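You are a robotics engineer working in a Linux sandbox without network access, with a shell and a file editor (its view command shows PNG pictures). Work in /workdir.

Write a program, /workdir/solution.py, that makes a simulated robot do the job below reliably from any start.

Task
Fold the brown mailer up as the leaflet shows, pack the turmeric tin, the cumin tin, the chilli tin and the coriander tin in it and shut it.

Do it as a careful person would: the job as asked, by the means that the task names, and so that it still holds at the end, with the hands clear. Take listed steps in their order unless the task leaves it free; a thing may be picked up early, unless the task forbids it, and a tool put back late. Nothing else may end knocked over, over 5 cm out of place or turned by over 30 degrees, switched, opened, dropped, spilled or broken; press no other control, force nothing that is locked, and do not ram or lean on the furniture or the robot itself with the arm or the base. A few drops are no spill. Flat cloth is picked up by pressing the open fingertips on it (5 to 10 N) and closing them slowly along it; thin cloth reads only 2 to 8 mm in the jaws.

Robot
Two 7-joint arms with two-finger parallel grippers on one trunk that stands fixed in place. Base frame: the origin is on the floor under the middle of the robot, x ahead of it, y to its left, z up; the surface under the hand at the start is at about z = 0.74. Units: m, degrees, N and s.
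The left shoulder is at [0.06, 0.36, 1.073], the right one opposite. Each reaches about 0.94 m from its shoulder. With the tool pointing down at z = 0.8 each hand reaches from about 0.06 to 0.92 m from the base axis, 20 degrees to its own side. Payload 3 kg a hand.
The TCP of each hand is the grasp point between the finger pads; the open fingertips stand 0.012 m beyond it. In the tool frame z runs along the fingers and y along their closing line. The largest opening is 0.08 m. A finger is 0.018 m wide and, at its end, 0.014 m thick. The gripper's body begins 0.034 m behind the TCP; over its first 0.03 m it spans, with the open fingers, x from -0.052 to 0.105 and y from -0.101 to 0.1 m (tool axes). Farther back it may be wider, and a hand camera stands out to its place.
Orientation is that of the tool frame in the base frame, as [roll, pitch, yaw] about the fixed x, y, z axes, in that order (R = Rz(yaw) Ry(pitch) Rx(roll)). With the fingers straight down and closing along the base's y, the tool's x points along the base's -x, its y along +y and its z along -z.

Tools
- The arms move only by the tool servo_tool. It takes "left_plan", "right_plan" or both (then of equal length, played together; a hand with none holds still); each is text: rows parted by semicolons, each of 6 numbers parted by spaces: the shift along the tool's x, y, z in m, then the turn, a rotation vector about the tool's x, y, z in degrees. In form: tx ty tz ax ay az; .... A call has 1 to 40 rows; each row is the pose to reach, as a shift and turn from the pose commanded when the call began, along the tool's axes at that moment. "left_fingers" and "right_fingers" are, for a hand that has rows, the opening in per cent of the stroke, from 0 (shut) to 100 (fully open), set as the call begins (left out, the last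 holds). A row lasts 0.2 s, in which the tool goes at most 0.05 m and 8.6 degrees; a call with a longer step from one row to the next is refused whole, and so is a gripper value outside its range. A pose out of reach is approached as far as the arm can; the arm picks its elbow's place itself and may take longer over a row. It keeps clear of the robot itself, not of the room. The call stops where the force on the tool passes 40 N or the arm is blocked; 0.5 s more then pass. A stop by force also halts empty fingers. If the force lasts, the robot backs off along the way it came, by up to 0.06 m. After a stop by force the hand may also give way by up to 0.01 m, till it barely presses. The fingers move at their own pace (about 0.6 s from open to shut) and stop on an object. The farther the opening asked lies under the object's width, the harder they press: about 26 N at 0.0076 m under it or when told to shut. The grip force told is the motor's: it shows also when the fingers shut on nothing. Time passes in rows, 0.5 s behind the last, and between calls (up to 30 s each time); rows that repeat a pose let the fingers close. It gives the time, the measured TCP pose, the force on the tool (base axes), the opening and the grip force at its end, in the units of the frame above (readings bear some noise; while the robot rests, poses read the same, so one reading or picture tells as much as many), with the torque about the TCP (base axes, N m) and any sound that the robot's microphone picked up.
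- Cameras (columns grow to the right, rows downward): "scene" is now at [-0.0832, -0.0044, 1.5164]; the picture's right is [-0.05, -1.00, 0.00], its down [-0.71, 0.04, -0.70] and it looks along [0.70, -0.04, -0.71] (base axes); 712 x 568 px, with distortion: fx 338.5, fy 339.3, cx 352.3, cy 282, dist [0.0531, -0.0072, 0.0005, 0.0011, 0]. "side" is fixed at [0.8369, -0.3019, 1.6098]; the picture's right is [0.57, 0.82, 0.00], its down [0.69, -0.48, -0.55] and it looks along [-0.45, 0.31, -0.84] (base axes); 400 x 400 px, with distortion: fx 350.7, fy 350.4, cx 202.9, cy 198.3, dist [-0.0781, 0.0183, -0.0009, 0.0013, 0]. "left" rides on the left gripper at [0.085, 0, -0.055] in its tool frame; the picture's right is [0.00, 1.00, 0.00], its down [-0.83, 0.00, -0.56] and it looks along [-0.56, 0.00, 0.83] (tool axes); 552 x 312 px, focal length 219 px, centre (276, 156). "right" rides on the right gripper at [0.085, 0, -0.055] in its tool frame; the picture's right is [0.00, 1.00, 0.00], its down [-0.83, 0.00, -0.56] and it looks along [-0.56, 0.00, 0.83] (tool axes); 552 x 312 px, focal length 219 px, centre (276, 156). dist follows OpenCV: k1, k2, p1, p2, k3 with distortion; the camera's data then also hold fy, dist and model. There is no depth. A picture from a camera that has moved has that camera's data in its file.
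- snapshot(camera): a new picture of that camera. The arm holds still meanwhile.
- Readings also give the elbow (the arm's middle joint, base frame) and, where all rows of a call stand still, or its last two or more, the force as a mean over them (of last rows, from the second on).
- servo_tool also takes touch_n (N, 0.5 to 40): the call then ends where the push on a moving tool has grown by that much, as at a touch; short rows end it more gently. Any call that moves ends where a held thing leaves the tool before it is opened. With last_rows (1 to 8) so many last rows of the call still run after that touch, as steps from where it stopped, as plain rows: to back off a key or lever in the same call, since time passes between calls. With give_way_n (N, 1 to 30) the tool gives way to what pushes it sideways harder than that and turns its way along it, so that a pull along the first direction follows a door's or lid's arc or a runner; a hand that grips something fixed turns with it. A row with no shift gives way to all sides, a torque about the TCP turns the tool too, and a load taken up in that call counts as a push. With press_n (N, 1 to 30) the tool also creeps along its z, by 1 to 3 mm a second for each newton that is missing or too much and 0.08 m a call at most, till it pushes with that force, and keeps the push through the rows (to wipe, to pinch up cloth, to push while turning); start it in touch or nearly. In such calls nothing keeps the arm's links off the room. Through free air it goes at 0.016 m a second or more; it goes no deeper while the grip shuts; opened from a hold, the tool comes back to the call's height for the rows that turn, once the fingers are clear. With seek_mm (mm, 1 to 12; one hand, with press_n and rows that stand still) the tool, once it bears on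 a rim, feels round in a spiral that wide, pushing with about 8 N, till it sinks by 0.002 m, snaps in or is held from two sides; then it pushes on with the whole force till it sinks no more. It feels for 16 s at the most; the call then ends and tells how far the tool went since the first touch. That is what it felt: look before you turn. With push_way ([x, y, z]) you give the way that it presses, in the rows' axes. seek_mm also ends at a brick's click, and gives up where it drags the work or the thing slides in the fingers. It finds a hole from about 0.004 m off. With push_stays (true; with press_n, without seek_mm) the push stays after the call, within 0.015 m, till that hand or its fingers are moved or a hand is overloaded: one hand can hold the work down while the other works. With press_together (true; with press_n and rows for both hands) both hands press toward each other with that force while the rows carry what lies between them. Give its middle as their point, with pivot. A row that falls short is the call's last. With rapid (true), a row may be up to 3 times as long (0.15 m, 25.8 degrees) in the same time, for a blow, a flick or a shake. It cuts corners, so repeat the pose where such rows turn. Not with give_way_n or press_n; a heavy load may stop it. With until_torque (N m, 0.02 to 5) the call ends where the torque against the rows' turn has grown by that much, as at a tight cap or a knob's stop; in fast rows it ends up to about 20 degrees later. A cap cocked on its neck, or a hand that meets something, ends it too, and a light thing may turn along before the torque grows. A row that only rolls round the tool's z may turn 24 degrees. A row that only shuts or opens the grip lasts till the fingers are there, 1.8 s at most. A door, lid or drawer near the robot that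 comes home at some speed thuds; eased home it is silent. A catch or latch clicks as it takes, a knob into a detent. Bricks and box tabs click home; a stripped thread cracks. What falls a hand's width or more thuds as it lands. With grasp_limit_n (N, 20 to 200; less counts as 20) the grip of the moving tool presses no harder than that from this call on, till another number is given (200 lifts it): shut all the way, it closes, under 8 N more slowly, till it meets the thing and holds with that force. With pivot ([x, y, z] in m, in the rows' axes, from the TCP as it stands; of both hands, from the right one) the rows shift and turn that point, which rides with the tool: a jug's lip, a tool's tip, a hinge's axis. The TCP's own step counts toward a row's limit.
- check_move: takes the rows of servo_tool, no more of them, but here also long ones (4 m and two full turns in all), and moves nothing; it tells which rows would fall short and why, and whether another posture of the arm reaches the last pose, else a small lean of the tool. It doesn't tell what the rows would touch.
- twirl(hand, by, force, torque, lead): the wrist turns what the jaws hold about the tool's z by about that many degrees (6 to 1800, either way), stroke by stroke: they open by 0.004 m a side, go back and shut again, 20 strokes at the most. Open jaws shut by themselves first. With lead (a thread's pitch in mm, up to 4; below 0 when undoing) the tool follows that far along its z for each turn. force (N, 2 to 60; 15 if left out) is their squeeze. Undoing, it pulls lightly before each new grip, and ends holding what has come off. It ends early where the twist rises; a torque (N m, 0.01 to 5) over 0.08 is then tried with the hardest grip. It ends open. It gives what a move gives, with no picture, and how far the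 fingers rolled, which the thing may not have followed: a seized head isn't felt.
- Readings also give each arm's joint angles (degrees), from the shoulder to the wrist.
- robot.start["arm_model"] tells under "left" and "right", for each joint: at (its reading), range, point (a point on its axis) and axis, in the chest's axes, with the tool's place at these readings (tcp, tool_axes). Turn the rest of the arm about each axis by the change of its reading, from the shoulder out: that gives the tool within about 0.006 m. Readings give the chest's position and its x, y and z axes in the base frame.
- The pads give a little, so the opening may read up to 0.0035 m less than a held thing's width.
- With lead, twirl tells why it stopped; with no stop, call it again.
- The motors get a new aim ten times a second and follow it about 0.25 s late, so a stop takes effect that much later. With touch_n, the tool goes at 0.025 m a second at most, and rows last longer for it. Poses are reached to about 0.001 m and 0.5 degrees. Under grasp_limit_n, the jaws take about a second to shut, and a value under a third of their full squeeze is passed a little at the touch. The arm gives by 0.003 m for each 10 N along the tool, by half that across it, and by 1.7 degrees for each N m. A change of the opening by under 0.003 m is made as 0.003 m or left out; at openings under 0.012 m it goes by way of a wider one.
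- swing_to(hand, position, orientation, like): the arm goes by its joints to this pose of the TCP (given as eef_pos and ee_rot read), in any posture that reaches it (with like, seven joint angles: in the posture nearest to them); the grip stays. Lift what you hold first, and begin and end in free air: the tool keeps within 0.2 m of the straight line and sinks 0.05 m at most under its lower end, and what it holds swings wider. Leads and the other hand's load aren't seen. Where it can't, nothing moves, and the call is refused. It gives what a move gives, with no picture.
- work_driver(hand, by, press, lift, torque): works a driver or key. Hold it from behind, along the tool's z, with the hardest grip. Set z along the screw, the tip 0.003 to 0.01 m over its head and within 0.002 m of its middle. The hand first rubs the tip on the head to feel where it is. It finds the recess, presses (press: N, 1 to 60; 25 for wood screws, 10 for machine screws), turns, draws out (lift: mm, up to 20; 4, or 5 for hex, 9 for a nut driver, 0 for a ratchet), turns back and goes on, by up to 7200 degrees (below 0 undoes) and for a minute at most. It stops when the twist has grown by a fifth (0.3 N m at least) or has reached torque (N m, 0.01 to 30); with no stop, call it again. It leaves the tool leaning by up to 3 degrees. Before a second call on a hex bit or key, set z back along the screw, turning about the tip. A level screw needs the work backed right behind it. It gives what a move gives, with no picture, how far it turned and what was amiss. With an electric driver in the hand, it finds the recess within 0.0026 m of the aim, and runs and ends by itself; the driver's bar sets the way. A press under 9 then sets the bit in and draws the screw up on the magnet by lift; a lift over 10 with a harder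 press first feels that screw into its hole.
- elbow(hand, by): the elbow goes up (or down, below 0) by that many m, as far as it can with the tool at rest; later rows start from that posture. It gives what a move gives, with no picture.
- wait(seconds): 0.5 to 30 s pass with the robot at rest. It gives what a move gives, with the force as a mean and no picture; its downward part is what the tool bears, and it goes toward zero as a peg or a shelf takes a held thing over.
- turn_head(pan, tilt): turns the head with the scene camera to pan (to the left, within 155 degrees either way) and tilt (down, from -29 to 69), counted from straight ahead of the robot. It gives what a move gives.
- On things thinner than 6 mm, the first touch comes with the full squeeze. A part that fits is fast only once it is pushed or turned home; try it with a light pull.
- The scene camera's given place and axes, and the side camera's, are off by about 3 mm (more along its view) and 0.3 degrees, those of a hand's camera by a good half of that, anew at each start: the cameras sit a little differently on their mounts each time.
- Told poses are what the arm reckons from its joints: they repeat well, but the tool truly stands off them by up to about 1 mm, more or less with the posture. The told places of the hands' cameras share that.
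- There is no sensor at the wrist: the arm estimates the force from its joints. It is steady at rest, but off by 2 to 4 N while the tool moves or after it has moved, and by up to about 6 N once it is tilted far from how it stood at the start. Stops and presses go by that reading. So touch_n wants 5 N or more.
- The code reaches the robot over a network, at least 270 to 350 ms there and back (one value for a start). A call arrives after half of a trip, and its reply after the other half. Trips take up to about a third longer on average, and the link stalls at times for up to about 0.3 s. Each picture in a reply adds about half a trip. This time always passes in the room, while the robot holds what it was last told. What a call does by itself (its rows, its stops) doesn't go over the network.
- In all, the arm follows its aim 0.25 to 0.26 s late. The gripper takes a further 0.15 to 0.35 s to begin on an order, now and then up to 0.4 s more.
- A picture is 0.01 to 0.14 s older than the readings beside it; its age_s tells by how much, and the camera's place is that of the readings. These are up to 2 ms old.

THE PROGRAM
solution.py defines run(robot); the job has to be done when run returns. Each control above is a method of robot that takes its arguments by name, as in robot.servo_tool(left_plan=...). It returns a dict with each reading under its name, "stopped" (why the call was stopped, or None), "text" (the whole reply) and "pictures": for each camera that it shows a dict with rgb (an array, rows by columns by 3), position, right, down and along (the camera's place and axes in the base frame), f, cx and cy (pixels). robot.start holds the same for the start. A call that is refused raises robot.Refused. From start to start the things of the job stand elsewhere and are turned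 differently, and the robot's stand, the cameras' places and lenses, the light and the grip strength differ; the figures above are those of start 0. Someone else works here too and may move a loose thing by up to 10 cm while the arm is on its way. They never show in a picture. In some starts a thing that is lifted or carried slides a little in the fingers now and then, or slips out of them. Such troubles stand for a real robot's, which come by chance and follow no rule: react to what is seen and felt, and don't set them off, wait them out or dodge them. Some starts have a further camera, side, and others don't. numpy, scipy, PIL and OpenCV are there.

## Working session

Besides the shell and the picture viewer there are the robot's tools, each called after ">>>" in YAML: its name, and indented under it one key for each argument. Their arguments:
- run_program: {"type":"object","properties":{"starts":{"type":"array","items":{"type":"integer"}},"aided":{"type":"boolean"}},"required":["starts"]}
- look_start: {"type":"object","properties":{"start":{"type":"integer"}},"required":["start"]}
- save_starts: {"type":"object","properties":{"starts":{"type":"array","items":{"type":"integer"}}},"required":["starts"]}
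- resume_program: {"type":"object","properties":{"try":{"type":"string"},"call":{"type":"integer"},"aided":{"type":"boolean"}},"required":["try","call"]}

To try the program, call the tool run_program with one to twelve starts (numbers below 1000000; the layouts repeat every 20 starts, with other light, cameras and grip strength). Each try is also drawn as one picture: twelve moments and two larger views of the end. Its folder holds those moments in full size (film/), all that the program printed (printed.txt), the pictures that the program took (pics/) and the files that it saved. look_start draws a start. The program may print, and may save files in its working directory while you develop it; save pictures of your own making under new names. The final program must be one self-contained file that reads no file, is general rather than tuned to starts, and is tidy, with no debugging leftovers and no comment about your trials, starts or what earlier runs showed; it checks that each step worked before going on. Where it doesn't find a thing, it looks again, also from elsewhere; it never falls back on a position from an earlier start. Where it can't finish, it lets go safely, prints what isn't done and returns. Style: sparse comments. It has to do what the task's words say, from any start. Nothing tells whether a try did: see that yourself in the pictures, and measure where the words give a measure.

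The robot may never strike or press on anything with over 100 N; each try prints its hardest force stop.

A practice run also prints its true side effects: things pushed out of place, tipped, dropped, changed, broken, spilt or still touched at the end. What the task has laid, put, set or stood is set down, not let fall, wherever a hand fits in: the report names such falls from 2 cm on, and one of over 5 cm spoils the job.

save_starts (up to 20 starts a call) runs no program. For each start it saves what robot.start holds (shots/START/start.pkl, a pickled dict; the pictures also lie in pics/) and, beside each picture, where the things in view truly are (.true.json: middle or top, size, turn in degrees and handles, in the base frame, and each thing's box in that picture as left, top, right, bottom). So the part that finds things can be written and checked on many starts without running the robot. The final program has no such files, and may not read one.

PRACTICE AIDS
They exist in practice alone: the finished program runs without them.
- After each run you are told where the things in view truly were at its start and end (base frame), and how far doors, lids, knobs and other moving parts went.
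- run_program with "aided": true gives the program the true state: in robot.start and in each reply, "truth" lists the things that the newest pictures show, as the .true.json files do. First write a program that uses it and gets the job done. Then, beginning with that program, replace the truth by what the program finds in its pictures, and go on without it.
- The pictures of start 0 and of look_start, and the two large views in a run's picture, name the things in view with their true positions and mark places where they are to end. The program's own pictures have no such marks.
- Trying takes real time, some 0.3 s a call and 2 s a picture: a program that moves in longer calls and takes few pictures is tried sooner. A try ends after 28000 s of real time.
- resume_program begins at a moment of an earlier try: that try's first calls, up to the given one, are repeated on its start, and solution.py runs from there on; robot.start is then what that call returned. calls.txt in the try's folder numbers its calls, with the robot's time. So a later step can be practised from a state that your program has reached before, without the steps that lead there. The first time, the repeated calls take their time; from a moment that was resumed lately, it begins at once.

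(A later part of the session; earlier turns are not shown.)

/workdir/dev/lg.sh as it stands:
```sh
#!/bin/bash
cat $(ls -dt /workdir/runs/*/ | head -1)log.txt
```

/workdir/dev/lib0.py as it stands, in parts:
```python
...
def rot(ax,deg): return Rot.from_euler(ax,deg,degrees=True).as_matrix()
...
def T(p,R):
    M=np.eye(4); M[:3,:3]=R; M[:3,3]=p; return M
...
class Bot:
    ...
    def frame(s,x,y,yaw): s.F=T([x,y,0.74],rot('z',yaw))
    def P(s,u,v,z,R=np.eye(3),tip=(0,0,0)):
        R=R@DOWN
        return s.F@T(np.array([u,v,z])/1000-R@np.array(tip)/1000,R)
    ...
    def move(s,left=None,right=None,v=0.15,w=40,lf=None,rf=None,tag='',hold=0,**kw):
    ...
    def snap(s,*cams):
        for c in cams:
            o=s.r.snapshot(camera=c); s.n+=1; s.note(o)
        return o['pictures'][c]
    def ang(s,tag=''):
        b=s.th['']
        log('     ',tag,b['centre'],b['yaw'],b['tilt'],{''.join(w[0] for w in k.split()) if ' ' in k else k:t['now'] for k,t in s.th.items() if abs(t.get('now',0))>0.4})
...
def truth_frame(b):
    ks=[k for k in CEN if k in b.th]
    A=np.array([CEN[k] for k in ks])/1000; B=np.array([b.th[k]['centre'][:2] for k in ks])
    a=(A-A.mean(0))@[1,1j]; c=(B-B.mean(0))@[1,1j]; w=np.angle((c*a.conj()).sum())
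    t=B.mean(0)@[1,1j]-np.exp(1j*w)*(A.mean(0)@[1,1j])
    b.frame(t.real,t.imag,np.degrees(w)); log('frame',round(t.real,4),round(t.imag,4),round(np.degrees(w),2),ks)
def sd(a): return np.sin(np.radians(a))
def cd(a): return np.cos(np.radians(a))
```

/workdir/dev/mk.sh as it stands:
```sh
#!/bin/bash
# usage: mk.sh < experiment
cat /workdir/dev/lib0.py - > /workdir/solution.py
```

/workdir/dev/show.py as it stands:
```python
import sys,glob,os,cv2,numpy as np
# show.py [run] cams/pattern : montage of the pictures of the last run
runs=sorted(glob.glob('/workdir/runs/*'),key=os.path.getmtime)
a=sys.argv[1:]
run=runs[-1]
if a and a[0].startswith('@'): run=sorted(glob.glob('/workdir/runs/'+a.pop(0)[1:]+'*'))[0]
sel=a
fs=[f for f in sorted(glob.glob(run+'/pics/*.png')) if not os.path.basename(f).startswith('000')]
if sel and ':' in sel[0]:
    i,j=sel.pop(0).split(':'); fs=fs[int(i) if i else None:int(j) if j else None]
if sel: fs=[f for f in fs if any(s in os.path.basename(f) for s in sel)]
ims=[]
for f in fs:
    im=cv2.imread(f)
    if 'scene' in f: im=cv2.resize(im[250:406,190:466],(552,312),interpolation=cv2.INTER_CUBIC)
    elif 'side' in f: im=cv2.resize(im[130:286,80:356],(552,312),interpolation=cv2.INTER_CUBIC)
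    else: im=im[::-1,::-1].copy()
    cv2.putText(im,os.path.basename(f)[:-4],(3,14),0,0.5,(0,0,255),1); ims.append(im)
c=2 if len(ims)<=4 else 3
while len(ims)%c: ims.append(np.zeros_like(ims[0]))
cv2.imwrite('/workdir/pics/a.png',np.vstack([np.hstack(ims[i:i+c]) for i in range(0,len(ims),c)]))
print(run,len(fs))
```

>>> run_program:
  starts: [7]
  aided: true

```text
start 7: the program ran to its end; ended at 54 s after 38 calls; force stops 0; side effects: kit is still touched; picture: runs/006_start7/film.png
truly, at the start (base frame, m): brown mailer middle [0.484, 0.061, 0.741], turned -93.0 degrees; turmeric tin middle [0.588, 0.27, 0.753], turned -65.0 degrees; brown mailer inside top [0.488, 0.061, 0.743], turned -93.0 degrees; cumin tin middle [0.7, 0.245, 0.753], turned -164.0 degrees; chilli tin middle [0.582, -0.232, 0.753], turned -159.0 degrees; coriander tin middle [0.658, -0.208, 0.753], turned 52.0 degrees; brown mailer left wall top middle [0.492, 0.213, 0.741], turned to 0.0 degrees (shut 90.0, open 0.0); brown mailer left outer wall middle [0.49, 0.182, 0.741], turned to -0.0 degrees (shut 90.0, open 0.0); brown mailer left inner wall middle [0.493, 0.243, 0.741], turned to 0.0 degrees (shut 90.0, open 0.0); brown mailer left front ear middle [0.41, 0.179, 0.741], turned to -0.0 degrees (shut 90.0, open 0.0); brown mailer left back ear middle [0.57, 0.17, 0.741], turned to 0.0 degrees (shut 90.0, open 0.0); brown mailer right inner wall middle [0.474, -0.121, 0.741], turned to 0.0 degrees (shut 90.0, open 0.0); brown mailer right back ear middle [0.558, -0.056, 0.741], turned to 0.0 degrees (shut 90.0, open 0.0); brown mailer right wall top middle [0.476, -0.091, 0.741], turned to 0.0 degrees (shut 90.0, open 0.0); brown mailer right lid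 wing middle [0.64, -0.049, 0.741], turned to 0.0 degrees (shut 90.0, open 0.0); brown mailer front wall middle [0.403, 0.065, 0.741], turned to 0.0 degrees (shut 90.0, open 0.0)
truly, at the end (base frame, m): brown mailer middle [0.487, 0.062, 0.741], turned -93.0 degrees; turmeric tin middle [0.588, 0.27, 0.753], turned -65.0 degrees; brown mailer inside top [0.491, 0.062, 0.743], turned -93.0 degrees; cumin tin middle [0.7, 0.245, 0.753], turned -164.0 degrees; chilli tin middle [0.582, -0.232, 0.753], turned -159.0 degrees; coriander tin middle [0.658, -0.208, 0.753], turned 52.0 degrees; brown mailer back wall middle [0.568, 0.058, 0.742], turned to 0.0 degrees (shut 90.0, open 0.0); brown mailer front wall middle [0.406, 0.066, 0.742], turned to 1.0 degrees (shut 90.0, open 0.0); brown mailer right front ear middle [0.401, -0.047, 0.742], turned to -0.0 degrees (shut 90.0, open 0.0); brown mailer lid middle [0.648, 0.053, 0.742], turned to -0.0 degrees (shut 90.0, open 0.0); brown mailer left back ear middle [0.573, 0.171, 0.742], turned to 0.0 degrees (shut 90.0, open 0.0); brown mailer right back ear middle [0.561, -0.056, 0.742], turned to 0.0 degrees (shut 90.0, open 0.0); brown mailer left outer wall middle [0.493, 0.183, 0.742], turned to 0.0 degrees (shut 90.0, open 0.0); brown mailer right outer wall middle [0.48, -0.059, 0.742], turned to 0.0 degrees (shut 90.0, open 0.0); brown mailer left front ear middle [0.413, 0.18, 0.742], turned to 0.0 degrees (shut 90.0, open 0.0); brown mailer left lid wing middle [0.654, 0.155, 0.742], turned to 0.0 degrees (shut 90.0, open 0.0)
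truly, parts that move: brown mailer left wall top turns from 90 (shut) to 0 (open) degrees: 0 at the start, 0 to 0 on the way, 0 at the end; brown mailer left outer wall turns from 90 (shut) to 0 (open) degrees: -0 at the start, -0 to -0 on the way, 0 at the end; brown mailer left inner wall turns from 90 (shut) to 0 (open) degrees: 0 at the start, 0 to 0 on the way, 0 at the end; brown mailer left front ear turns from 90 (shut) to 0 (open) degrees: -0 at the start, -0 to -0 on the way, 0 at the end; brown mailer left back ear turns from 90 (shut) to 0 (open) degrees: 0 at the start, 0 to 0 on the way, 0 at the end; brown mailer right inner wall turns from 90 (shut) to 0 (open) degrees: 0 at the start, 0 to 0 on the way, 0 at the end; brown mailer right back ear turns from 90 (shut) to 0 (open) degrees: 0 at the start, 0 to 0 on the way, 0 at the end; brown mailer right wall top turns from 90 (shut) to 0 (open) degrees: 0 at the start, 0 to 0 on the way, -0 at the end
```

```bash
cd /workdir; dev/lg.sh | cut -c1-200; python3 dev/show.py
```

```text
frame 0.4838 0.0611 -2.98 ['', 'left outer wall', 'left wall top', 'left inner wall', 'right wall top', 'right inner wall', 'front wall']
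[1]  l t=2.7 p [ 43.1  -0.6 115.3] err [-0.3 -0.6  0.1] 0.3 F [ 0.1 -0.6  0.5] w 80.1  
[1]  r t=2.7 p [-125.2  -29.8  100. ] err [-0.2  0.2  0. ] 0.2 F [0.1 0.2 0.1] w 0.0  
[2]  l t=4.3 p [44.1 -0.6 21.1] err [ 0.7 -0.6 -0.1] 0.3 F [0.7 0.2 1.1] w 80.1  
[2]  r t=4.3 p [-124.5  -30.4   15. ] err [ 0.5 -0.4  0. ] 0.1 F [0.2 1.2 0.5] w 0.0  
[3]  l t=8.2 p [43.6 -0.7 17.9] err [ 0.2 -0.7  5.7] 0.3 F [-5.6  3.4 18.8] w 79.8  
[3]  r t=8.2 p [-124.7  -30.5   12.5] err [ 0.3 -0.5  0.2] 0.2 F [0.4 0.6 1. ] w 0.0  
       [0.484, 0.061, 0.741] -93.0 0 {}
[5]  r t=11.1 p [-118.5  -30.4   12.4] err [-0.5 -0.4  0.1] 0.2 F [-1.2  1.2 -0.5] w 0.0  
[6]  r t=12.6 p [-116.7  -30.8   12.7] err [-0.7 -0.8  0.4] 0.1 F [-1.4 -0.5 -0.1] w 0.0  
[7]  r t=14.0 p [-115.5  -30.4   12.7] err [-1.5 -0.4  0.4] 0.1 F [-3.9  0.1  1.1] w 0.0  
[8] a1 r t=15.0 p [-115.5  -30.4   12.7] err [-1.5 -0.4 -0.5] 0.1 F [-5.7 -0.6  1.2] w 0.0  
       [0.486, 0.06, 0.742] -93.0 0 {}
[9] a2 r t=16.1 p [-115.4  -30.4   13.2] err [-1.5 -0.4 -0.9] 0.1 F [-6.  -0.1  0. ] w 0.0  
       [0.486, 0.06, 0.742] -93.0 0 {'fw': 0.5}
[10] a4 r t=17.2 p [-115.5  -30.5   15.4] err [-1.8 -0.5 -0.4] 0.1 F [-5.5  0.1 -1.1] w 0.0  
       [0.486, 0.06, 0.742] -93.0 0 {'fw': 2.0}
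[11] a6 r t=18.2 p [-115.3  -30.4   16.8] err [-1.8 -0.4 -0.8] 0.1 F [-5.4  0.3 -1.5] w 0.0  
       [0.486, 0.06, 0.742] -93.0 1 {'fw': 2.2, 'bw': 0.8}
[12] a9 r t=19.5 p [-113.1  -29.9   20.5] err [-0.1  0.1  0.3] 0.2 F [-1.4  0.9 -0.5] w 0.0  
       [0.486, 0.06, 0.741] -93.0 0 {'fw': 1.1}
[13] a12 r t=20.8 p [-112.6  -30.    22.7] err [-0.1  0.  -0.1] 0.1 F [-1.5  0.6 -0.9] w 0.0  
       [0.486, 0.06, 0.741] -93.0 0 {'fw': 1.1}
[14] a16 r t=22.1 p [-111.9  -30.3   26.8] err [-0.4 -0.3  0.6] 0.2 F [-0.4  1.1 -0.5] w 0.0  
       [0.486, 0.06, 0.741] -93.0 0 {'fw': 1.1}
[15] a20 r t=23.5 p [-110.   -29.8   29.4] err [ 0.3  0.2 -0.1] 0.2 F [-1.2 -0.9 -0.8] w 0.0  
       [0.486, 0.06, 0.741] -93.0 0 {'fw': 1.1}
[16] a30 r t=25.4 p [-106.4  -30.6   37.4] err [-0.1 -0.6  0.1] 0.1 F [ 0.3  0.2 -0.7] w 0.0  
       [0.486, 0.06, 0.741] -93.0 0 {'fw': 1.1}
[17]  r t=26.6 p [-140.   -31.1   49.8] err [-0.  -1.1 -0.2] 0.2 F [0.2 1.3 0.8] w 0.0  
       [0.486, 0.06, 0.741] -93.0 0 {'fw': 1.1}
[18]  r t=29.9 p [-75.4 -33.1  35.6] err [ 0.3 -3.1  1.1] 1.7 F [-4.9 -7.4  1.4] w 80.1  
[19]  r t=31.0 p [-75.1 -32.4  22.6] err [ 0.6 -2.4  5.1] 3.4 F [ -3.4 -11.4   9.5] w 80.1  
[20]  r t=33.1 p [-74.6 -32.5  20.4] err [ 1.1 -2.5  5.3] 3.5 F [ -4.  -11.3   9.2] w 80.1  
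[22]  r t=35.9 p [-70.7 -32.2  19. ] err [-1.  -2.2  3.9] 3.6 F [ -7.2 -11.    8.8] w 80.1  
[23]  r t=37.3 p [-69.3 -32.5  19.1] err [-1.6 -2.5  4. ] 3.6 F [ -7.3 -12.    6.9] w 80.1  
[24]  r t=38.7 p [-67.7 -32.7  18.4] err [-2.  -2.7  3.3] 3.6 F [ -8.1 -11.2   7.2] w 80.1  
[25]  r t=40.0 p [-66.6 -32.5  18.4] err [-1.9 -2.5  3.3] 3.5 F [ -9.1 -11.3   6.2] w 80.1  
[26] a1 r t=41.0 p [-66.6 -32.5  18.4] err [-2.  -2.5  2.5] 3.5 F [ -9.3 -11.1   6.2] w 80.1  
       [0.487, 0.063, 0.741] -93.0 0 {'fw': 1.1}
[27] a2 r t=42.1 p [-66.6 -32.6  18.8] err [-2.  -2.6  2. ] 3.3 F [ -8.2 -11.3   4.4] w 80.1  
       [0.487, 0.063, 0.741] -93.0 0 {'fw': 1.1}
[28] a4 r t=43.2 p [-66.9 -33.4  19.5] err [-2.4 -3.4  0.9] 2.8 F [ -9.1 -10.8   2.2] w 80.1  
       [0.487, 0.063, 0.741] -93.0 0 {'fw': 1.1}
[30] a6 r t=44.8 p [-65.5 -33.5  20.4] err [-1.2 -3.5  0.1] 2.6 F [ -8.3 -10.9   2.1] w 80.1  
       [0.487, 0.063, 0.741] -93.0 0 {'fw': 1.0}
[31] a9 r t=46.1 p [-66.1 -33.6  21.3] err [-2.3 -3.6 -1.6] 2.3 F [ -7.6 -10.5  -1.6] w 80.1  
       [0.487, 0.063, 0.741] -93.0 0 {'fw': 1.0}
[32] a12 r t=47.3 p [-65.1 -33.9  23.3] err [-1.8 -3.9 -2.1] 2.0 F [ -7.4 -10.2  -3.3] w 80.1  
       [0.487, 0.063, 0.741] -93.0 0 {'fw': 1.0}
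[34] a16 r t=49.1 p [-62.4 -33.3  28.5] err [-0.1 -3.3 -0.2] 1.9 F [ -3.9 -10.1  -0.9] w 80.1  
       [0.487, 0.063, 0.741] -93.0 0 {'fw': 1.0}
[35] a20 r t=50.4 p [-61.  -33.   31.4] err [ 0.1 -3.  -0.5] 1.8 F [-3.9 -8.2 -0.9] w 80.1  
       [0.487, 0.063, 0.741] -93.0 0 {'fw': 1.0}
[36] a30 r t=52.2 p [-57.4 -33.3  38.1] err [-0.2 -3.3 -1.5] 1.1 F [-3.3 -6.8 -3.3] w 80.1  
       [0.487, 0.063, 0.741] -93.0 0 {'fw': 1.0}
[38]  r t=54.0 p [-100.1  -31.3   54.8] err [ 0.6 -1.3  0.3] 0.7 F [ 1.1 -1.9  0.7] w 80.1  
       [0.487, 0.062, 0.741] -93.0 0 {'fw': 1.0}
/workdir/runs/006_start7 5
```

```bash
cd /workdir
dev/mk.sh <<'E'
def run(robot):
    b=Bot(robot); truth_frame(b); P=b.P
    L=rot('y',15)@rot('z',-180); tl=(9,0,12.4)
    b.move(left=[P(35,200,200,rot('z',-90)),P(5,40,60,L,tl)],right=P(-200,-150,150),lf=40,rf=0,v=.2)
    b.move(left=P(5,40,5,L,tl))
    b.move(left=P(5,40,0,L,tl),v=.003)
    b.move(left=P(-40,40,0,L,tl),v=.03)
    b.move(left=P(-40,40,-3,L,tl),v=.003)
    b.snap('scene'); b.ang(); 
    b.F=b.F@T([-.045,0,0],np.eye(3))
    R=rot('y',-35); tp=(-9,0,12.4)
    b.move(right=[P(-125,-50,50,R,tp),P(-115,-50,-3,R,tp)],v=.1)
    b.snap('right'); b.ang()
    b.move(right=P(-104,-50,-2,R,tp),v=.005,hold=2); b.ang()
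    def arc(a): return P(-54-47*cd(a),-50,47*sd(a),R,tp)
    for a in (1,3,6,10,15,20,30,40):
        b.move(right=arc(a),v=.01,tag=f'a{a}',hold=2); b.ang()
        if a in(10,30): b.snap('right')
    for a in (38,35,30,25,20):
        b.move(right=arc(a),v=.01,tag=f'a{a}',hold=2); b.ang()
    b.move(right=P(-140,-50,20,R,tp)); b.ang()
    b.snap('right')
    robot.wait(seconds=10);b.snap('right'); b.ang()
E
```

```text
(no output)
```

>>> run_program:
  starts: [7]
  aided: true

```text
start 7: the program ran to its end; ended at 61 s after 28 calls; force stops 0; side effects: kit is still touched; picture: runs/007_start7/film.png
truly, at the start (base frame, m): brown mailer middle [0.484, 0.061, 0.741], turned -93.0 degrees; turmeric tin middle [0.588, 0.27, 0.753], turned -65.0 degrees; brown mailer inside top [0.488, 0.061, 0.743], turned -93.0 degrees; cumin tin middle [0.7, 0.245, 0.753], turned -164.0 degrees; chilli tin middle [0.582, -0.232, 0.753], turned -159.0 degrees; coriander tin middle [0.658, -0.208, 0.753], turned 52.0 degrees; brown mailer left wall top middle [0.492, 0.213, 0.741], turned to 0.0 degrees (shut 90.0, open 0.0); brown mailer left outer wall middle [0.49, 0.182, 0.741], turned to -0.0 degrees (shut 90.0, open 0.0); brown mailer left inner wall middle [0.493, 0.243, 0.741], turned to 0.0 degrees (shut 90.0, open 0.0); brown mailer left front ear middle [0.41, 0.179, 0.741], turned to -0.0 degrees (shut 90.0, open 0.0); brown mailer left back ear middle [0.57, 0.17, 0.741], turned to 0.0 degrees (shut 90.0, open 0.0); brown mailer right inner wall middle [0.474, -0.121, 0.741], turned to 0.0 degrees (shut 90.0, open 0.0); brown mailer right back ear middle [0.558, -0.056, 0.741], turned to 0.0 degrees (shut 90.0, open 0.0); brown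 mailer right wall top middle [0.476, -0.091, 0.741], turned to 0.0 degrees (shut 90.0, open 0.0); brown mailer right lid wing middle [0.64, -0.049, 0.741], turned to 0.0 degrees (shut 90.0, open 0.0); brown mailer front wall middle [0.403, 0.065, 0.741], turned to 0.0 degrees (shut 90.0, open 0.0)
truly, at the end (base frame, m): brown mailer middle [0.454, 0.062, 0.741], turned -91.0 degrees; turmeric tin middle [0.588, 0.27, 0.753], turned -65.0 degrees; brown mailer inside top [0.458, 0.062, 0.743], turned -91.0 degrees; cumin tin middle [0.7, 0.245, 0.753], turned -164.0 degrees; chilli tin middle [0.582, -0.232, 0.753], turned -159.0 degrees; coriander tin middle [0.658, -0.208, 0.753], turned 52.0 degrees; brown mailer left outer wall middle [0.455, 0.183, 0.742], turned to 0.0 degrees (shut 90.0, open 0.0); brown mailer front wall middle [0.372, 0.063, 0.742], turned to 0.0 degrees (shut 90.0, open 0.0); brown mailer left front ear middle [0.375, 0.176, 0.742], turned to 0.0 degrees (shut 90.0, open 0.0); brown mailer back wall middle [0.535, 0.06, 0.741], turned to -0.0 degrees (shut 90.0, open 0.0); brown mailer left wall top middle [0.456, 0.213, 0.742], turned to -0.0 degrees (shut 90.0, open 0.0); brown mailer right front ear middle [0.372, -0.051, 0.742], turned to 0.0 degrees (shut 90.0, open 0.0); brown mailer left back ear middle [0.535, 0.174, 0.742], turned to 0.0 degrees (shut 90.0, open 0.0); brown mailer left inner wall middle [0.456, 0.244, 0.742], turned to -0.0 degrees (shut 90.0, open 0.0); brown mailer right outer wall middle [0.452, -0.059, 0.742], turned to 0.0 degrees (shut 90.0, open 0.0); brown mailer lid middle [0.615, 0.059, 0.741], turned to -0.0 degrees (shut 90.0, open 0.0)
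truly, parts that move: brown mailer left wall top turns from 90 (shut) to 0 (open) degrees: 0 at the start, 0 to 0 on the way, -0 at the end; brown mailer left outer wall turns from 90 (shut) to 0 (open) degrees: -0 at the start, -0 to -0 on the way, 0 at the end; brown mailer left inner wall turns from 90 (shut) to 0 (open) degrees: 0 at the start, 0 to 0 on the way, -0 at the end; brown mailer left front ear turns from 90 (shut) to 0 (open) degrees: -0 at the start, -0 to -0 on the way, 0 at the end; brown mailer left back ear turns from 90 (shut) to 0 (open) degrees: 0 at the start, 0 to 0 on the way, 0 at the end; brown mailer right inner wall turns from 90 (shut) to 0 (open) degrees: 0 at the start, 0 to 0 on the way, 0 at the end; brown mailer right back ear turns from 90 (shut) to 0 (open) degrees: 0 at the start, 0 to 0 on the way, 0 at the end; brown mailer right wall top turns from 90 (shut) to 0 (open) degrees: 0 at the start, 0 to 0 on the way, -0 at the end
```

```bash
cd /workdir; dev/lg.sh | cut -c1-200; python3 dev/show.py
```

```text
frame 0.4838 0.0611 -2.98 ['', 'left outer wall', 'left wall top', 'left inner wall', 'right wall top', 'right inner wall', 'front wall']
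[1]  l t=5.5 p [-0.6 40.  73.9] err [-0.1 -0.  -0.4] 0.4 F [ 0.6 -1.3  1.1] w 40.0  
[1]  r t=5.5 p [-199.7 -150.   149.7] err [ 0.3 -0.  -0.3] 0.2 F [-0.1  0.2  0. ] w 0.0  
[2]  l t=6.9 p [-0.  39.8 19.5] err [ 0.5 -0.2  0.2] 0.3 F [0.6 0.8 0.3] w 40.0  
[3]  l t=9.5 p [-1.  39.6 17. ] err [-0.5 -0.4  2.7] 0.2 F [-2.9  2.2 10.3] w 40.0  
[4]  l t=12.0 p [-43.5  39.2  17.2] err [ 2.  -0.8  2.9] 0.3 F [3.9 1.8 6.5] w 40.0  
[5]  l t=13.9 p [-43.5  39.2  16.9] err [ 2.  -0.8  5.6] 0.4 F [ 0.8  2.2 15. ] w 40.0  
       [0.454, 0.062, 0.741] -91.0 0 {}
[7]  r t=18.2 p [-129.4  -50.7    2.1] err [ 0.1 -0.7  0.1] 0.2 F [-1.4 -0.7  1. ] w 0.0  
       [0.454, 0.062, 0.741] -91.0 0 {}
[9]  r t=22.4 p [-118.5  -50.5    2.7] err [-0.  -0.5 -0.3] 0.3 F [-1.2  0.  -0.6] w 0.0  
       [0.454, 0.062, 0.741] -91.0 0 {}
[10] a1 r t=24.2 p [-115.7  -50.4    6.1] err [-0.3 -0.4  0.3] 0.3 F [-1.  -1.  -0.6] w 0.0  
       [0.454, 0.062, 0.741] -91.0 0 {}
[11] a3 r t=25.6 p [-116.   -50.2    7.1] err [-0.6 -0.2 -0.4] 0.3 F [-1.  -0.5 -1. ] w 0.0  
       [0.454, 0.062, 0.741] -91.0 0 {}
[12] a6 r t=27.3 p [-115.4  -50.1    9.6] err [-0.2 -0.1 -0.3] 0.3 F [-0.3  0.7  0. ] w 0.0  
       [0.454, 0.062, 0.741] -91.0 0 {}
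[13] a10 r t=29.1 p [-114.6  -50.2   12.9] err [ 0.1 -0.2 -0.3] 0.3 F [-1.9 -0.8 -1. ] w 0.0  
       [0.454, 0.062, 0.741] -91.0 0 {}
[15] a15 r t=31.5 p [-114.   -49.8   17.4] err [-0.1  0.2  0.2] 0.3 F [-0.7 -1.2 -0.8] w 0.0  
       [0.454, 0.062, 0.741] -91.0 0 {}
[16] a20 r t=33.5 p [-112.8  -50.2   21.2] err [-0.2 -0.2  0.1] 0.3 F [-2.1 -0.5 -0.9] w 0.0  
       [0.454, 0.062, 0.741] -91.0 0 {}
[17] a30 r t=35.7 p [-109.5  -50.3   28.9] err [-0.3 -0.3  0.4] 0.3 F [-1.8 -0.4 -0.1] w 0.0  
       [0.454, 0.062, 0.741] -91.0 0 {}
[19] a40 r t=38.4 p [-104.8  -50.2   35.3] err [-0.3 -0.2  0.1] 0.3 F [-2.2 -0.  -1. ] w 0.0  
       [0.454, 0.062, 0.741] -91.0 0 {}
[20] a38 r t=39.9 p [-105.1  -50.2   34.3] err [ 0.4 -0.2  0.4] 0.3 F [-1.4  0.6 -0.6] w 0.0  
       [0.454, 0.062, 0.741] -91.0 0 {}
[21] a35 r t=41.6 p [-106.7  -50.5   32.2] err [ 0.3 -0.5  0.2] 0.3 F [-2.4  0.1  0.3] w 0.0  
       [0.454, 0.062, 0.741] -91.0 0 {}
[22] a30 r t=43.4 p [-109.5  -50.4   28.6] err [-0.3 -0.4  0.1] 0.3 F [-1.  -1.1 -0.8] w 0.0  
       [0.454, 0.062, 0.741] -91.0 0 {}
[23] a25 r t=45.3 p [-111.   -50.3   24.7] err [ 0.1 -0.3 -0.2] 0.3 F [-1.5 -0.3  0.4] w 0.0  
       [0.454, 0.062, 0.741] -91.0 0 {}
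[24] a20 r t=47.1 p [-112.7  -50.8   21.6] err [-0.1 -0.8  0.5] 0.3 F [-1.5  0.1 -0.5] w 0.0  
       [0.454, 0.062, 0.741] -91.0 0 {}
[25]  r t=48.4 p [-153.9  -50.8   25.3] err [ 0.6 -0.8  0.3] 0.3 F [-0.1 -1.1  0.2] w 0.0  
       [0.454, 0.062, 0.741] -91.0 0 {}
       [0.454, 0.062, 0.741] -91.0 0 {}
/workdir/runs/007_start7 6
```

View /workdir/pics/a.png

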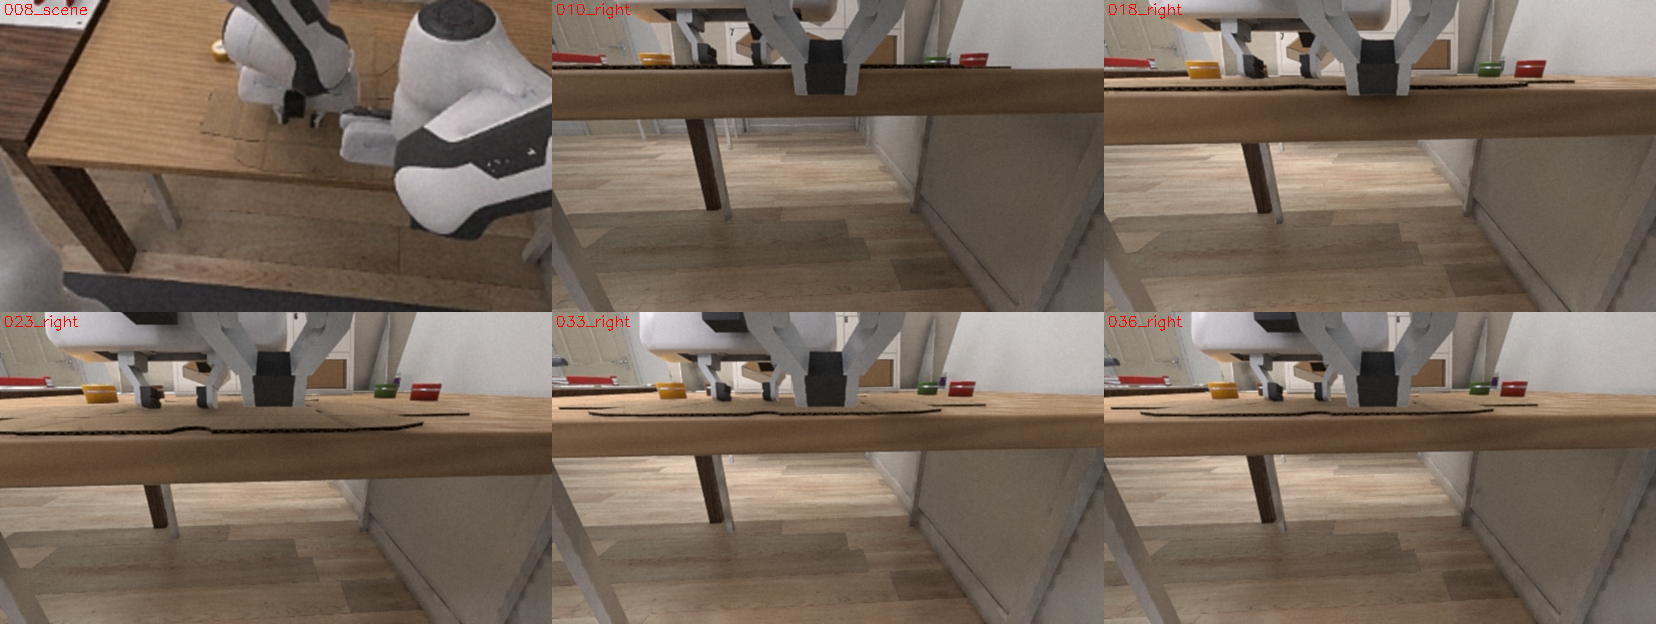

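```bash
cd /workdir; dev/mk.sh <<'E'
def run(robot):
    b=Bot(robot); truth_frame(b); P=b.P
    L=rot('z',-180); tl=(0,0,12.4)
    b.move(left=[P(35,200,200,rot('z',-90)),P(5,20,60,L,tl)],right=P(-200,-150,150),lf=80,rf=0,v=.2)
    b.move(left=P(5,20,5,L,tl))
    b.move(left=P(5,20,0,L,tl),v=.003)
    for u in (0,-10,-20,-30,-45):
        b.move(left=P(u,20,0,L,tl),v=.02,hold=2); b.ang()
    b.move(left=P(-45,20,10,L,tl),v=.02)
    b.snap('scene'); b.ang(); b.th={}; b.snap('scene'); truth_frame(b)
    L=rot('y',15)@rot('z',-180); tl=(9,0,12.4)
    b.move(left=P(5,40,5,L,tl))
    b.move(left=P(5,40,-3,L,tl),v=.003)
    R=rot('y',-35); tp=(-9,0,12.4)
    b.move(right=[P(-125,-50,50,R,tp),P(-115,-50,-3,R,tp)],v=.1)
    b.snap('right'); b.ang()
    b.move(right=P(-104,-50,-2,R,tp),v=.005,hold=2); b.ang()
    def arc(a): return P(-54-47*cd(a),-50,47*sd(a),R,tp)
    for a in (1,3,6,10,15,20,30,40):
        b.move(right=arc(a),v=.01,tag=f'a{a}',hold=2); b.ang()
        if a in(10,30): b.snap('right')
    for a in (38,35,30,25,20):
        b.move(right=arc(a),v=.01,tag=f'a{a}',hold=2); b.ang()
    b.move(right=P(-140,-50,20,R,tp)); b.ang()
    b.snap('right')
    robot.wait(seconds=10);b.snap('right'); b.ang()
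E
```

```text
(no output)
```

>>> run_program:
  starts: [7]
  aided: true

```text
start 7: the program ran to its end; ended at 72 s after 35 calls; force stops 0; side effects: kit is still touched; picture: runs/008_start7/film.png
truly, at the start (base frame, m): brown mailer middle [0.484, 0.061, 0.741], turned -93.0 degrees; turmeric tin middle [0.588, 0.27, 0.753], turned -65.0 degrees; brown mailer inside top [0.488, 0.061, 0.743], turned -93.0 degrees; cumin tin middle [0.7, 0.245, 0.753], turned -164.0 degrees; chilli tin middle [0.582, -0.232, 0.753], turned -159.0 degrees; coriander tin middle [0.658, -0.208, 0.753], turned 52.0 degrees; brown mailer left wall top middle [0.492, 0.213, 0.741], turned to 0.0 degrees (shut 90.0, open 0.0); brown mailer left outer wall middle [0.49, 0.182, 0.741], turned to -0.0 degrees (shut 90.0, open 0.0); brown mailer left inner wall middle [0.493, 0.243, 0.741], turned to 0.0 degrees (shut 90.0, open 0.0); brown mailer left front ear middle [0.41, 0.179, 0.741], turned to -0.0 degrees (shut 90.0, open 0.0); brown mailer left back ear middle [0.57, 0.17, 0.741], turned to 0.0 degrees (shut 90.0, open 0.0); brown mailer right inner wall middle [0.474, -0.121, 0.741], turned to 0.0 degrees (shut 90.0, open 0.0); brown mailer right back ear middle [0.558, -0.056, 0.741], turned to 0.0 degrees (shut 90.0, open 0.0); brown mailer right wall top middle [0.476, -0.091, 0.741], turned to 0.0 degrees (shut 90.0, open 0.0); brown mailer right lid wing middle [0.64, -0.049, 0.741], turned to 0.0 degrees (shut 90.0, open 0.0); brown mailer front wall middle [0.403, 0.065, 0.741], turned to 0.0 degrees (shut 90.0, open 0.0)
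truly, at the end (base frame, m): brown mailer middle [0.452, 0.062, 0.741], turned -92.0 degrees; turmeric tin middle [0.588, 0.27, 0.753], turned -65.0 degrees; brown mailer inside top [0.456, 0.062, 0.743], turned -92.0 degrees; cumin tin middle [0.7, 0.245, 0.753], turned -164.0 degrees; chilli tin middle [0.582, -0.232, 0.753], turned -159.0 degrees; coriander tin middle [0.658, -0.208, 0.753], turned 52.0 degrees; brown mailer left outer wall middle [0.456, 0.183, 0.742], turned to 0.0 degrees (shut 90.0, open 0.0); brown mailer front wall middle [0.372, 0.064, 0.749], turned to 16.2 degrees (shut 90.0, open 0.0); brown mailer back wall middle [0.534, 0.06, 0.742], turned to 0.0 degrees (shut 90.0, open 0.0); brown mailer right front ear middle [0.37, -0.049, 0.749], turned to 0.0 degrees (shut 90.0, open 0.0); brown mailer left front ear middle [0.376, 0.178, 0.749], turned to 0.0 degrees (shut 90.0, open 0.0); brown mailer left back ear middle [0.536, 0.173, 0.742], turned to 0.0 degrees (shut 90.0, open 0.0); brown mailer left wall top middle [0.457, 0.214, 0.742], turned to -0.0 degrees (shut 90.0, open 0.0); brown mailer left inner wall middle [0.457, 0.244, 0.742], turned to -0.0 degrees (shut 90.0, open 0.0); brown mailer right outer wall middle [0.449, -0.059, 0.742], turned to 0.0 degrees (shut 90.0, open 0.0); brown mailer lid middle [0.614, 0.058, 0.742], turned to -0.0 degrees (shut 90.0, open 0.0)
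truly, parts that move: brown mailer left wall top turns from 90 (shut) to 0 (open) degrees: 0 at the start, 0 to 0 on the way, -0 at the end; brown mailer left outer wall turns from 90 (shut) to 0 (open) degrees: -0 at the start, -0 to -0 on the way, 0 at the end; brown mailer left inner wall turns from 90 (shut) to 0 (open) degrees: 0 at the start, 0 to 0 on the way, -0 at the end; brown mailer left front ear turns from 90 (shut) to 0 (open) degrees: -0 at the start, -0 to -0 on the way, 0 at the end; brown mailer left back ear turns from 90 (shut) to 0 (open) degrees: 0 at the start, 0 to 0 on the way, 0 at the end; brown mailer right inner wall turns from 90 (shut) to 0 (open) degrees: 0 at the start, 0 to 0 on the way, 0 at the end; brown mailer right back ear turns from 90 (shut) to 0 (open) degrees: 0 at the start, 0 to 0 on the way, 0 at the end; brown mailer right wall top turns from 90 (shut) to 0 (open) degrees: 0 at the start, 0 to 0 on the way, -0 at the end
```

```bash
cd /workdir; dev/lg.sh | cut -c1-200; python3 dev/show.py
```

```text
frame 0.4838 0.0611 -2.98 ['', 'left outer wall', 'left wall top', 'left inner wall', 'right wall top', 'right inner wall', 'front wall']
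[1]  l t=5.5 p [ 4.7 19.6 72.7] err [-0.3 -0.4  0.3] 0.2 F [ 0.2 -1.   0.7] w 80.1  
[1]  r t=5.5 p [-200.  -150.4  150.3] err [ 0.  -0.4  0.3] 0.4 F [-0.1  0.3 -0.1] w 0.0  
[2]  l t=6.8 p [ 5.1 19.1 17.6] err [ 0.1 -0.9  0.2] 0.2 F [ 0.6  1.  -0.4] w 80.1  
[3]  l t=9.5 p [ 4.8 19.4 15.2] err [-0.2 -0.6  2.8] 0.2 F [-2.5  2.3  9.1] w 80.1  
[4]  l t=11.2 p [ 1.2 19.6 15.2] err [ 1.2 -0.4  2.8] 0.2 F [2.6 0.1 5.8] w 80.1  
       [0.481, 0.061, 0.741] -93.0 0 {}
[5]  l t=13.0 p [-9.2 19.2 15.3] err [ 0.8 -0.8  2.9] 0.2 F [ 2.2 -0.6  6.5] w 79.8  
       [0.474, 0.061, 0.741] -93.0 0 {}
[6]  l t=14.9 p [-18.9  19.5  15.3] err [ 1.1 -0.5  2.9] 0.2 F [3.9 0.3 7.4] w 79.8  
       [0.467, 0.062, 0.741] -93.0 0 {}
[7]  l t=16.7 p [-28.7  19.5  15.2] err [ 1.3 -0.5  2.8] 0.1 F [2.  0.2 5.9] w 80.1  
       [0.46, 0.062, 0.741] -93.0 0 {}
[8]  l t=18.8 p [-44.2  19.7  15. ] err [ 0.8 -0.3  2.6] 0.1 F [ 2.9 -0.5  7.8] w 80.1  
       [0.448, 0.062, 0.741] -93.0 0 {}
[9]  l t=20.2 p [-45.1  19.8  22.2] err [-0.1 -0.2 -0.2] 0.1 F [-0.4 -0.7 -2.3] w 80.1  
       [0.448, 0.062, 0.742] -93.0 0 {}
frame 0.4483 0.0624 -2.5 ['', 'left outer wall', 'left wall top', 'left inner wall', 'right outer wall', 'front wall', 'back wall']
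[12]  l t=22.5 p [-0.5 39.2 19.6] err [ 0.  -0.8  0.3] 0.2 F [ 0.1 -0.3 -0.2] w 80.1  
[13]  l t=26.2 p [-0.2 39.  17. ] err [ 0.2 -1.   5.7] 0.3 F [-6.   3.2 18.6] w 80.1  
[14]  r t=30.1 p [-130.3  -50.7    1.3] err [-0.8 -0.7 -0.7] 0.2 F [-2.5  0.4  0. ] w 0.0  
       [0.448, 0.062, 0.741] -93.0 0 {}
[16]  r t=34.3 p [-120.9  -50.4    2.7] err [-2.4 -0.4 -0.3] 0.5 F [-7.9 -2.3 -0.3] w 0.0  
       [0.449, 0.062, 0.741] -92.0 0 {}
[17] a1 r t=36.1 p [-120.7  -50.4    3. ] err [-5.2 -0.4 -2.8] 1.0 F [-14.6  -1.5  -9.6] w 0.0  
       [0.449, 0.062, 0.741] -92.0 0 {}
[18] a3 r t=37.5 p [-120.6  -50.5    3.7] err [-5.1 -0.5 -3.8] 1.1 F [-13.9  -1.  -11.8] w 0.0  
       [0.449, 0.062, 0.741] -92.0 0 {'fw': 1.2}
[19] a6 r t=39.2 p [-116.2  -51.4    9.4] err [-1.  -1.4 -0.5] 0.4 F [-5.1 -2.6 -1.7] w 0.0  
       [0.452, 0.062, 0.741] -92.0 0 {'fw': 7.4}
[20] a10 r t=40.8 p [-116.   -51.2   12. ] err [-1.2 -1.2 -1.2] 0.4 F [-6.  -2.6 -1.6] w 0.0  
       [0.452, 0.062, 0.741] -92.0 0 {'fw': 10.3}
[22] a15 r t=43.2 p [-115.1  -51.2   15.6] err [-1.2 -1.2 -1.6] 0.4 F [-5.6 -3.4 -4.3] w 0.0  
       [0.452, 0.062, 0.742] -92.0 0 {'fw': 14.0}
[23] a20 r t=45.0 p [-113.9  -51.    19.5] err [-1.3 -1.  -1.6] 0.4 F [-5.1 -2.1 -3.3] w 0.0  
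       [0.452, 0.062, 0.742] -92.0 0 {'fw': 18.3}
[24] a30 r t=47.3 p [-110.7  -50.8   27.7] err [-1.5 -0.8 -0.8] 0.4 F [-6.1 -3.1 -2.2] w 0.0  
       [0.452, 0.062, 0.741] -92.0 0 {'fw': 27.6}
[26] a40 r t=50.1 p [-106.4  -50.9   35. ] err [-1.9 -0.9 -0.2] 0.4 F [-8.  -3.4 -2.1] w 0.0  
       [0.452, 0.062, 0.741] -92.0 0 {'fw': 36.1}
[27] a38 r t=51.6 p [-106.7  -50.3   33.6] err [-1.1 -0.3 -0.3] 0.3 F [-5.9 -3.3 -2. ] w 0.0  
       [0.452, 0.062, 0.741] -92.0 0 {'fw': 34.8}
[28] a35 r t=53.2 p [-107.7  -50.5   31.9] err [-0.8 -0.5 -0.1] 0.3 F [-4.  -2.3 -1.7] w 0.0  
       [0.452, 0.062, 0.741] -92.0 0 {'fw': 32.9}
[29] a30 r t=55.1 p [-109.8  -50.5   28.4] err [-0.7 -0.5 -0.1] 0.3 F [-5.7 -1.2 -0.1] w 0.0  
       [0.452, 0.062, 0.741] -92.0 0 {'fw': 28.5}
[30] a25 r t=57.0 p [-111.6  -50.5   24.8] err [-0.6 -0.5 -0.1] 0.3 F [-3.8 -0.7 -1.1] w 0.0  
       [0.452, 0.062, 0.741] -92.0 0 {'fw': 24.5}
[31] a20 r t=58.9 p [-112.5  -50.6   20.9] err [ 0.1 -0.6 -0.2] 0.3 F [-2.8 -1.2  0. ] w 0.0  
       [0.452, 0.062, 0.741] -92.0 0 {'fw': 20.8}
[32]  r t=60.2 p [-154.4  -51.3   24.9] err [ 0.1 -1.3 -0.1] 0.2 F [-0.7 -0.1 -0.7] w 0.0  
       [0.452, 0.062, 0.741] -92.0 0 {'fw': 16.2}
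       [0.452, 0.062, 0.741] -92.0 0 {'fw': 16.2}
/workdir/runs/008_start7 7
```

```bash
cd /workdir
dev/mk.sh <<'E'
def run(robot):
    b=Bot(robot); P=b.P; b.frame(0.4525,0.062,-1.8)
    L=rot('y',15)@rot('z',-180); tl=(9,0,12.4)
    b.move(left=P(5,40,8,L,tl)); b.move(left=P(25,50,5,L,tl))
    b.move(left=P(25,50,-4,L,tl),v=.003)
    R=rot('y',-35); tp=(-9,0,12.4)
    b.move(right=[P(-125,-50,3,R,tp),P(-98,-50,5,R,tp)],v=.03); b.ang()
    def arc(a,r=42): return P(-54-r*cd(a)-1.3*sd(a),-50,1.3+r*sd(a)-1.3*cd(a),R,tp)
    lo=10
    for hi in (36,60,90,110,130):
        b.move(right=[arc(a) for a in range(lo,hi+1,2)],v=.03,tag=f'a{hi}',hold=2); b.ang('held')
        if hi in(90,130): b.snap('right')
        lo=int(hi*.35)//2*2
        b.move(right=[arc(a) for a in range(hi,lo-1,-6)],v=.04,tag=f'a{lo}',hold=2); b.ang('free')
    robot.wait(seconds=20);b.snap('right'); b.ang()
E
```

```text
(no output)
```

>>> resume_program:
  try: "008_start7"
  call: 33
  aided: true

```text
start 7: the program ran to its end; ended at 150 s after 20 calls; force stops 1, the hardest at 40 N; side effects: kit is still touched; kit left side is still touched; picture: runs/009_start7/film.png
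truly, at the start (base frame, m): brown mailer middle [0.484, 0.061, 0.741], turned -93.0 degrees; turmeric tin middle [0.588, 0.27, 0.753], turned -65.0 degrees; brown mailer inside top [0.488, 0.061, 0.743], turned -93.0 degrees; cumin tin middle [0.7, 0.245, 0.753], turned -164.0 degrees; chilli tin middle [0.582, -0.232, 0.753], turned -159.0 degrees; coriander tin middle [0.658, -0.208, 0.753], turned 52.0 degrees; brown mailer left wall top middle [0.492, 0.213, 0.741], turned to 0.0 degrees (shut 90.0, open 0.0); brown mailer left outer wall middle [0.49, 0.182, 0.741], turned to -0.0 degrees (shut 90.0, open 0.0); brown mailer left inner wall middle [0.493, 0.243, 0.741], turned to 0.0 degrees (shut 90.0, open 0.0); brown mailer left front ear middle [0.41, 0.179, 0.741], turned to -0.0 degrees (shut 90.0, open 0.0); brown mailer left back ear middle [0.57, 0.17, 0.741], turned to 0.0 degrees (shut 90.0, open 0.0); brown mailer right inner wall middle [0.474, -0.121, 0.741], turned to 0.0 degrees (shut 90.0, open 0.0); brown mailer right back ear middle [0.558, -0.056, 0.741], turned to 0.0 degrees (shut 90.0, open 0.0); brown mailer right wall top middle [0.476, -0.091, 0.741], turned to 0.0 degrees (shut 90.0, open 0.0); brown mailer right lid wing middle [0.64, -0.049, 0.741], turned to 0.0 degrees (shut 90.0, open 0.0); brown mailer front wall middle [0.403, 0.065, 0.741], turned to 0.0 degrees (shut 90.0, open 0.0)
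truly, at the end (base frame, m): brown mailer middle [0.466, 0.066, 0.741], turned -91.0 degrees; turmeric tin middle [0.588, 0.27, 0.753], turned -65.0 degrees; brown mailer inside top [0.47, 0.066, 0.743], turned -91.0 degrees; cumin tin middle [0.7, 0.245, 0.753], turned -164.0 degrees; chilli tin middle [0.582, -0.232, 0.753], turned -159.0 degrees; coriander tin middle [0.658, -0.208, 0.753], turned 52.0 degrees; brown mailer front wall middle [0.385, 0.068, 0.748], turned to 13.5 degrees (shut 90.0, open 0.0); brown mailer right front ear middle [0.384, -0.046, 0.748], turned to 0.0 degrees (shut 90.0, open 0.0); brown mailer left outer wall middle [0.468, 0.187, 0.741], turned to 0.0 degrees (shut 90.0, open 0.0); brown mailer back wall middle [0.547, 0.065, 0.741], turned to 0.0 degrees (shut 90.0, open 0.0); brown mailer left back ear middle [0.548, 0.178, 0.742], turned to 0.0 degrees (shut 90.0, open 0.0); brown mailer left wall top middle [0.468, 0.218, 0.741], turned to 0.0 degrees (shut 90.0, open 0.0); brown mailer left front ear middle [0.388, 0.181, 0.748], turned to 0.0 degrees (shut 90.0, open 0.0); brown mailer right outer wall middle [0.464, -0.055, 0.742], turned to 0.0 degrees (shut 90.0, open 0.0); brown mailer left inner wall middle [0.469, 0.248, 0.742], turned to 0.0 degrees (shut 90.0, open 0.0); brown mailer right wall top middle [0.463, -0.086, 0.742], turned to -0.0 degrees (shut 90.0, open 0.0)
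truly, parts that move: brown mailer left wall top turns from 90 (shut) to 0 (open) degrees: 0 at the start, 0 to 0 on the way, 0 at the end; brown mailer left outer wall turns from 90 (shut) to 0 (open) degrees: -0 at the start, -0 to -0 on the way, 0 at the end; brown mailer left inner wall turns from 90 (shut) to 0 (open) degrees: 0 at the start, 0 to 0 on the way, 0 at the end; brown mailer left front ear turns from 90 (shut) to 0 (open) degrees: -0 at the start, -0 to -0 on the way, 0 at the end; brown mailer left back ear turns from 90 (shut) to 0 (open) degrees: 0 at the start, 0 to 0 on the way, 0 at the end; brown mailer right inner wall turns from 90 (shut) to 0 (open) degrees: 0 at the start, 0 to 0 on the way, 0 at the end; brown mailer right back ear turns from 90 (shut) to 0 (open) degrees: 0 at the start, 0 to 0 on the way, 0 at the end; brown mailer right wall top turns from 90 (shut) to 0 (open) degrees: 0 at the start, 0 to 0 on the way, -0 at the end
```

```bash
cd /workdir; dev/lg.sh | cut -c1-200; python3 dev/show.py
```

```text
[1]  l t=61.7 p [-4.1 39.8 17.5] err [-3.6 -0.2 -4.8] 0.8 F [ 1.1 -0.7  2.6] w 79.8  
[2]  l t=63.1 p [12.3 47.9 17.1] err [-7.2 -2.1 -2.2] 0.8 F [ 0.  -0.5  1.3] w 79.8 stopped in row 1 (left hand): the force on the tool passed its limit at 40 N (the readings 
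[3]  l t=67.4 p [20.2 48.7 17. ] err [ 0.7 -1.3  6.7] 0.5 F [-6.   0.  17.4] w 80.1  
[4]  r t=70.3 p [-116.3  -49.7   11.3] err [-3.8  0.3  1.3] 0.4 F [-12.6  -3.6   3. ] w 0.0  
       [0.464, 0.066, 0.741] -92.0 0 {'fw': 16.1}
[5] a36 r t=74.3 p [-103.5  -49.5   30.3] err [-0.3  0.5  0.4] 0.2 F [-1.7 -0.1 -0.8] w 0.0  
      held [0.465, 0.066, 0.741] -91.0 0 {'fw': 15.7}
[6] a12 r t=76.6 p [-109.8  -49.7   15.2] err [0.  0.3 1.4] 0.2 F [-1.1 -0.4  4.2] w 0.0  
      free [0.466, 0.066, 0.741] -91.0 0 {'fw': 12.8}
[7] a60 r t=82.9 p [-90.7 -50.3  42.1] err [-0.1 -0.3  0.1] 0.2 F [-1.7 -0.5  0.5] w 0.0  
      held [0.466, 0.066, 0.741] -91.0 0 {'fw': 13.6}
[8] a20 r t=85.6 p [-107.5  -50.1   22. ] err [-0.1 -0.1 -0.2] 0.2 F [-1.5  1.  -0.1] w 0.0  
      free [0.466, 0.066, 0.741] -91.0 0 {'fw': 13.6}
[9] a90 r t=94.2 p [-69.9 -49.6  48.5] err [-0.1  0.4  0.2] 0.2 F [-2.2 -0.2  0. ] w 0.0  
      held [0.466, 0.066, 0.741] -91.0 0 {'fw': 13.5}
[11] a30 r t=98.1 p [-104.9  -50.3   26.7] err [ 0.6 -0.3  0.5] 0.2 F [-1.5 -1.4  0.4] w 0.0  
      free [0.466, 0.066, 0.741] -91.0 0 {'fw': 13.5}
[12] a110 r t=107.0 p [-56.6 -49.5  47. ] err [0.2 0.5 0.4] 0.2 F [-1.6  0.1 -0.4] w 0.0  
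[13] a110 r t=108.5 p [-55.9 -49.5  46.2] err [-0.5  0.5 -0. ] 0.2 F [-1.5 -0.1 -0.1] w 0.0  
      held [0.466, 0.066, 0.741] -91.0 0 {'fw': 13.5}
[14] a38 r t=112.4 p [-102.4  -50.5   31.4] err [ 0.  -0.5  0.3] 0.2 F [-0.2 -0.7  0.5] w 0.0  
      free [0.466, 0.066, 0.741] -91.0 0 {'fw': 13.5}
[15] a130 r t=121.2 p [-50.9 -49.7  44.3] err [ 0.4  0.3 -0.3] 0.2 F [-1.5 -0.4  0.2] w 0.0  
[16] a130 r t=123.9 p [-42.2 -49.8  39.4] err [0.3 0.2 0.1] 0.2 F [-0.9 -0.5 -0.3] w 0.0  
      held [0.466, 0.066, 0.741] -91.0 0 {'fw': 13.5}
[18] a44 r t=128.9 p [-98.4 -50.   35.5] err [ 0.2 -0.  -0.1] 0.2 F [-2.  -0.1  0.1] w 0.0  
      free [0.466, 0.066, 0.741] -91.0 0 {'fw': 13.5}
       [0.466, 0.066, 0.741] -91.0 0 {'fw': 13.5}
/workdir/runs/009_start7 4
```

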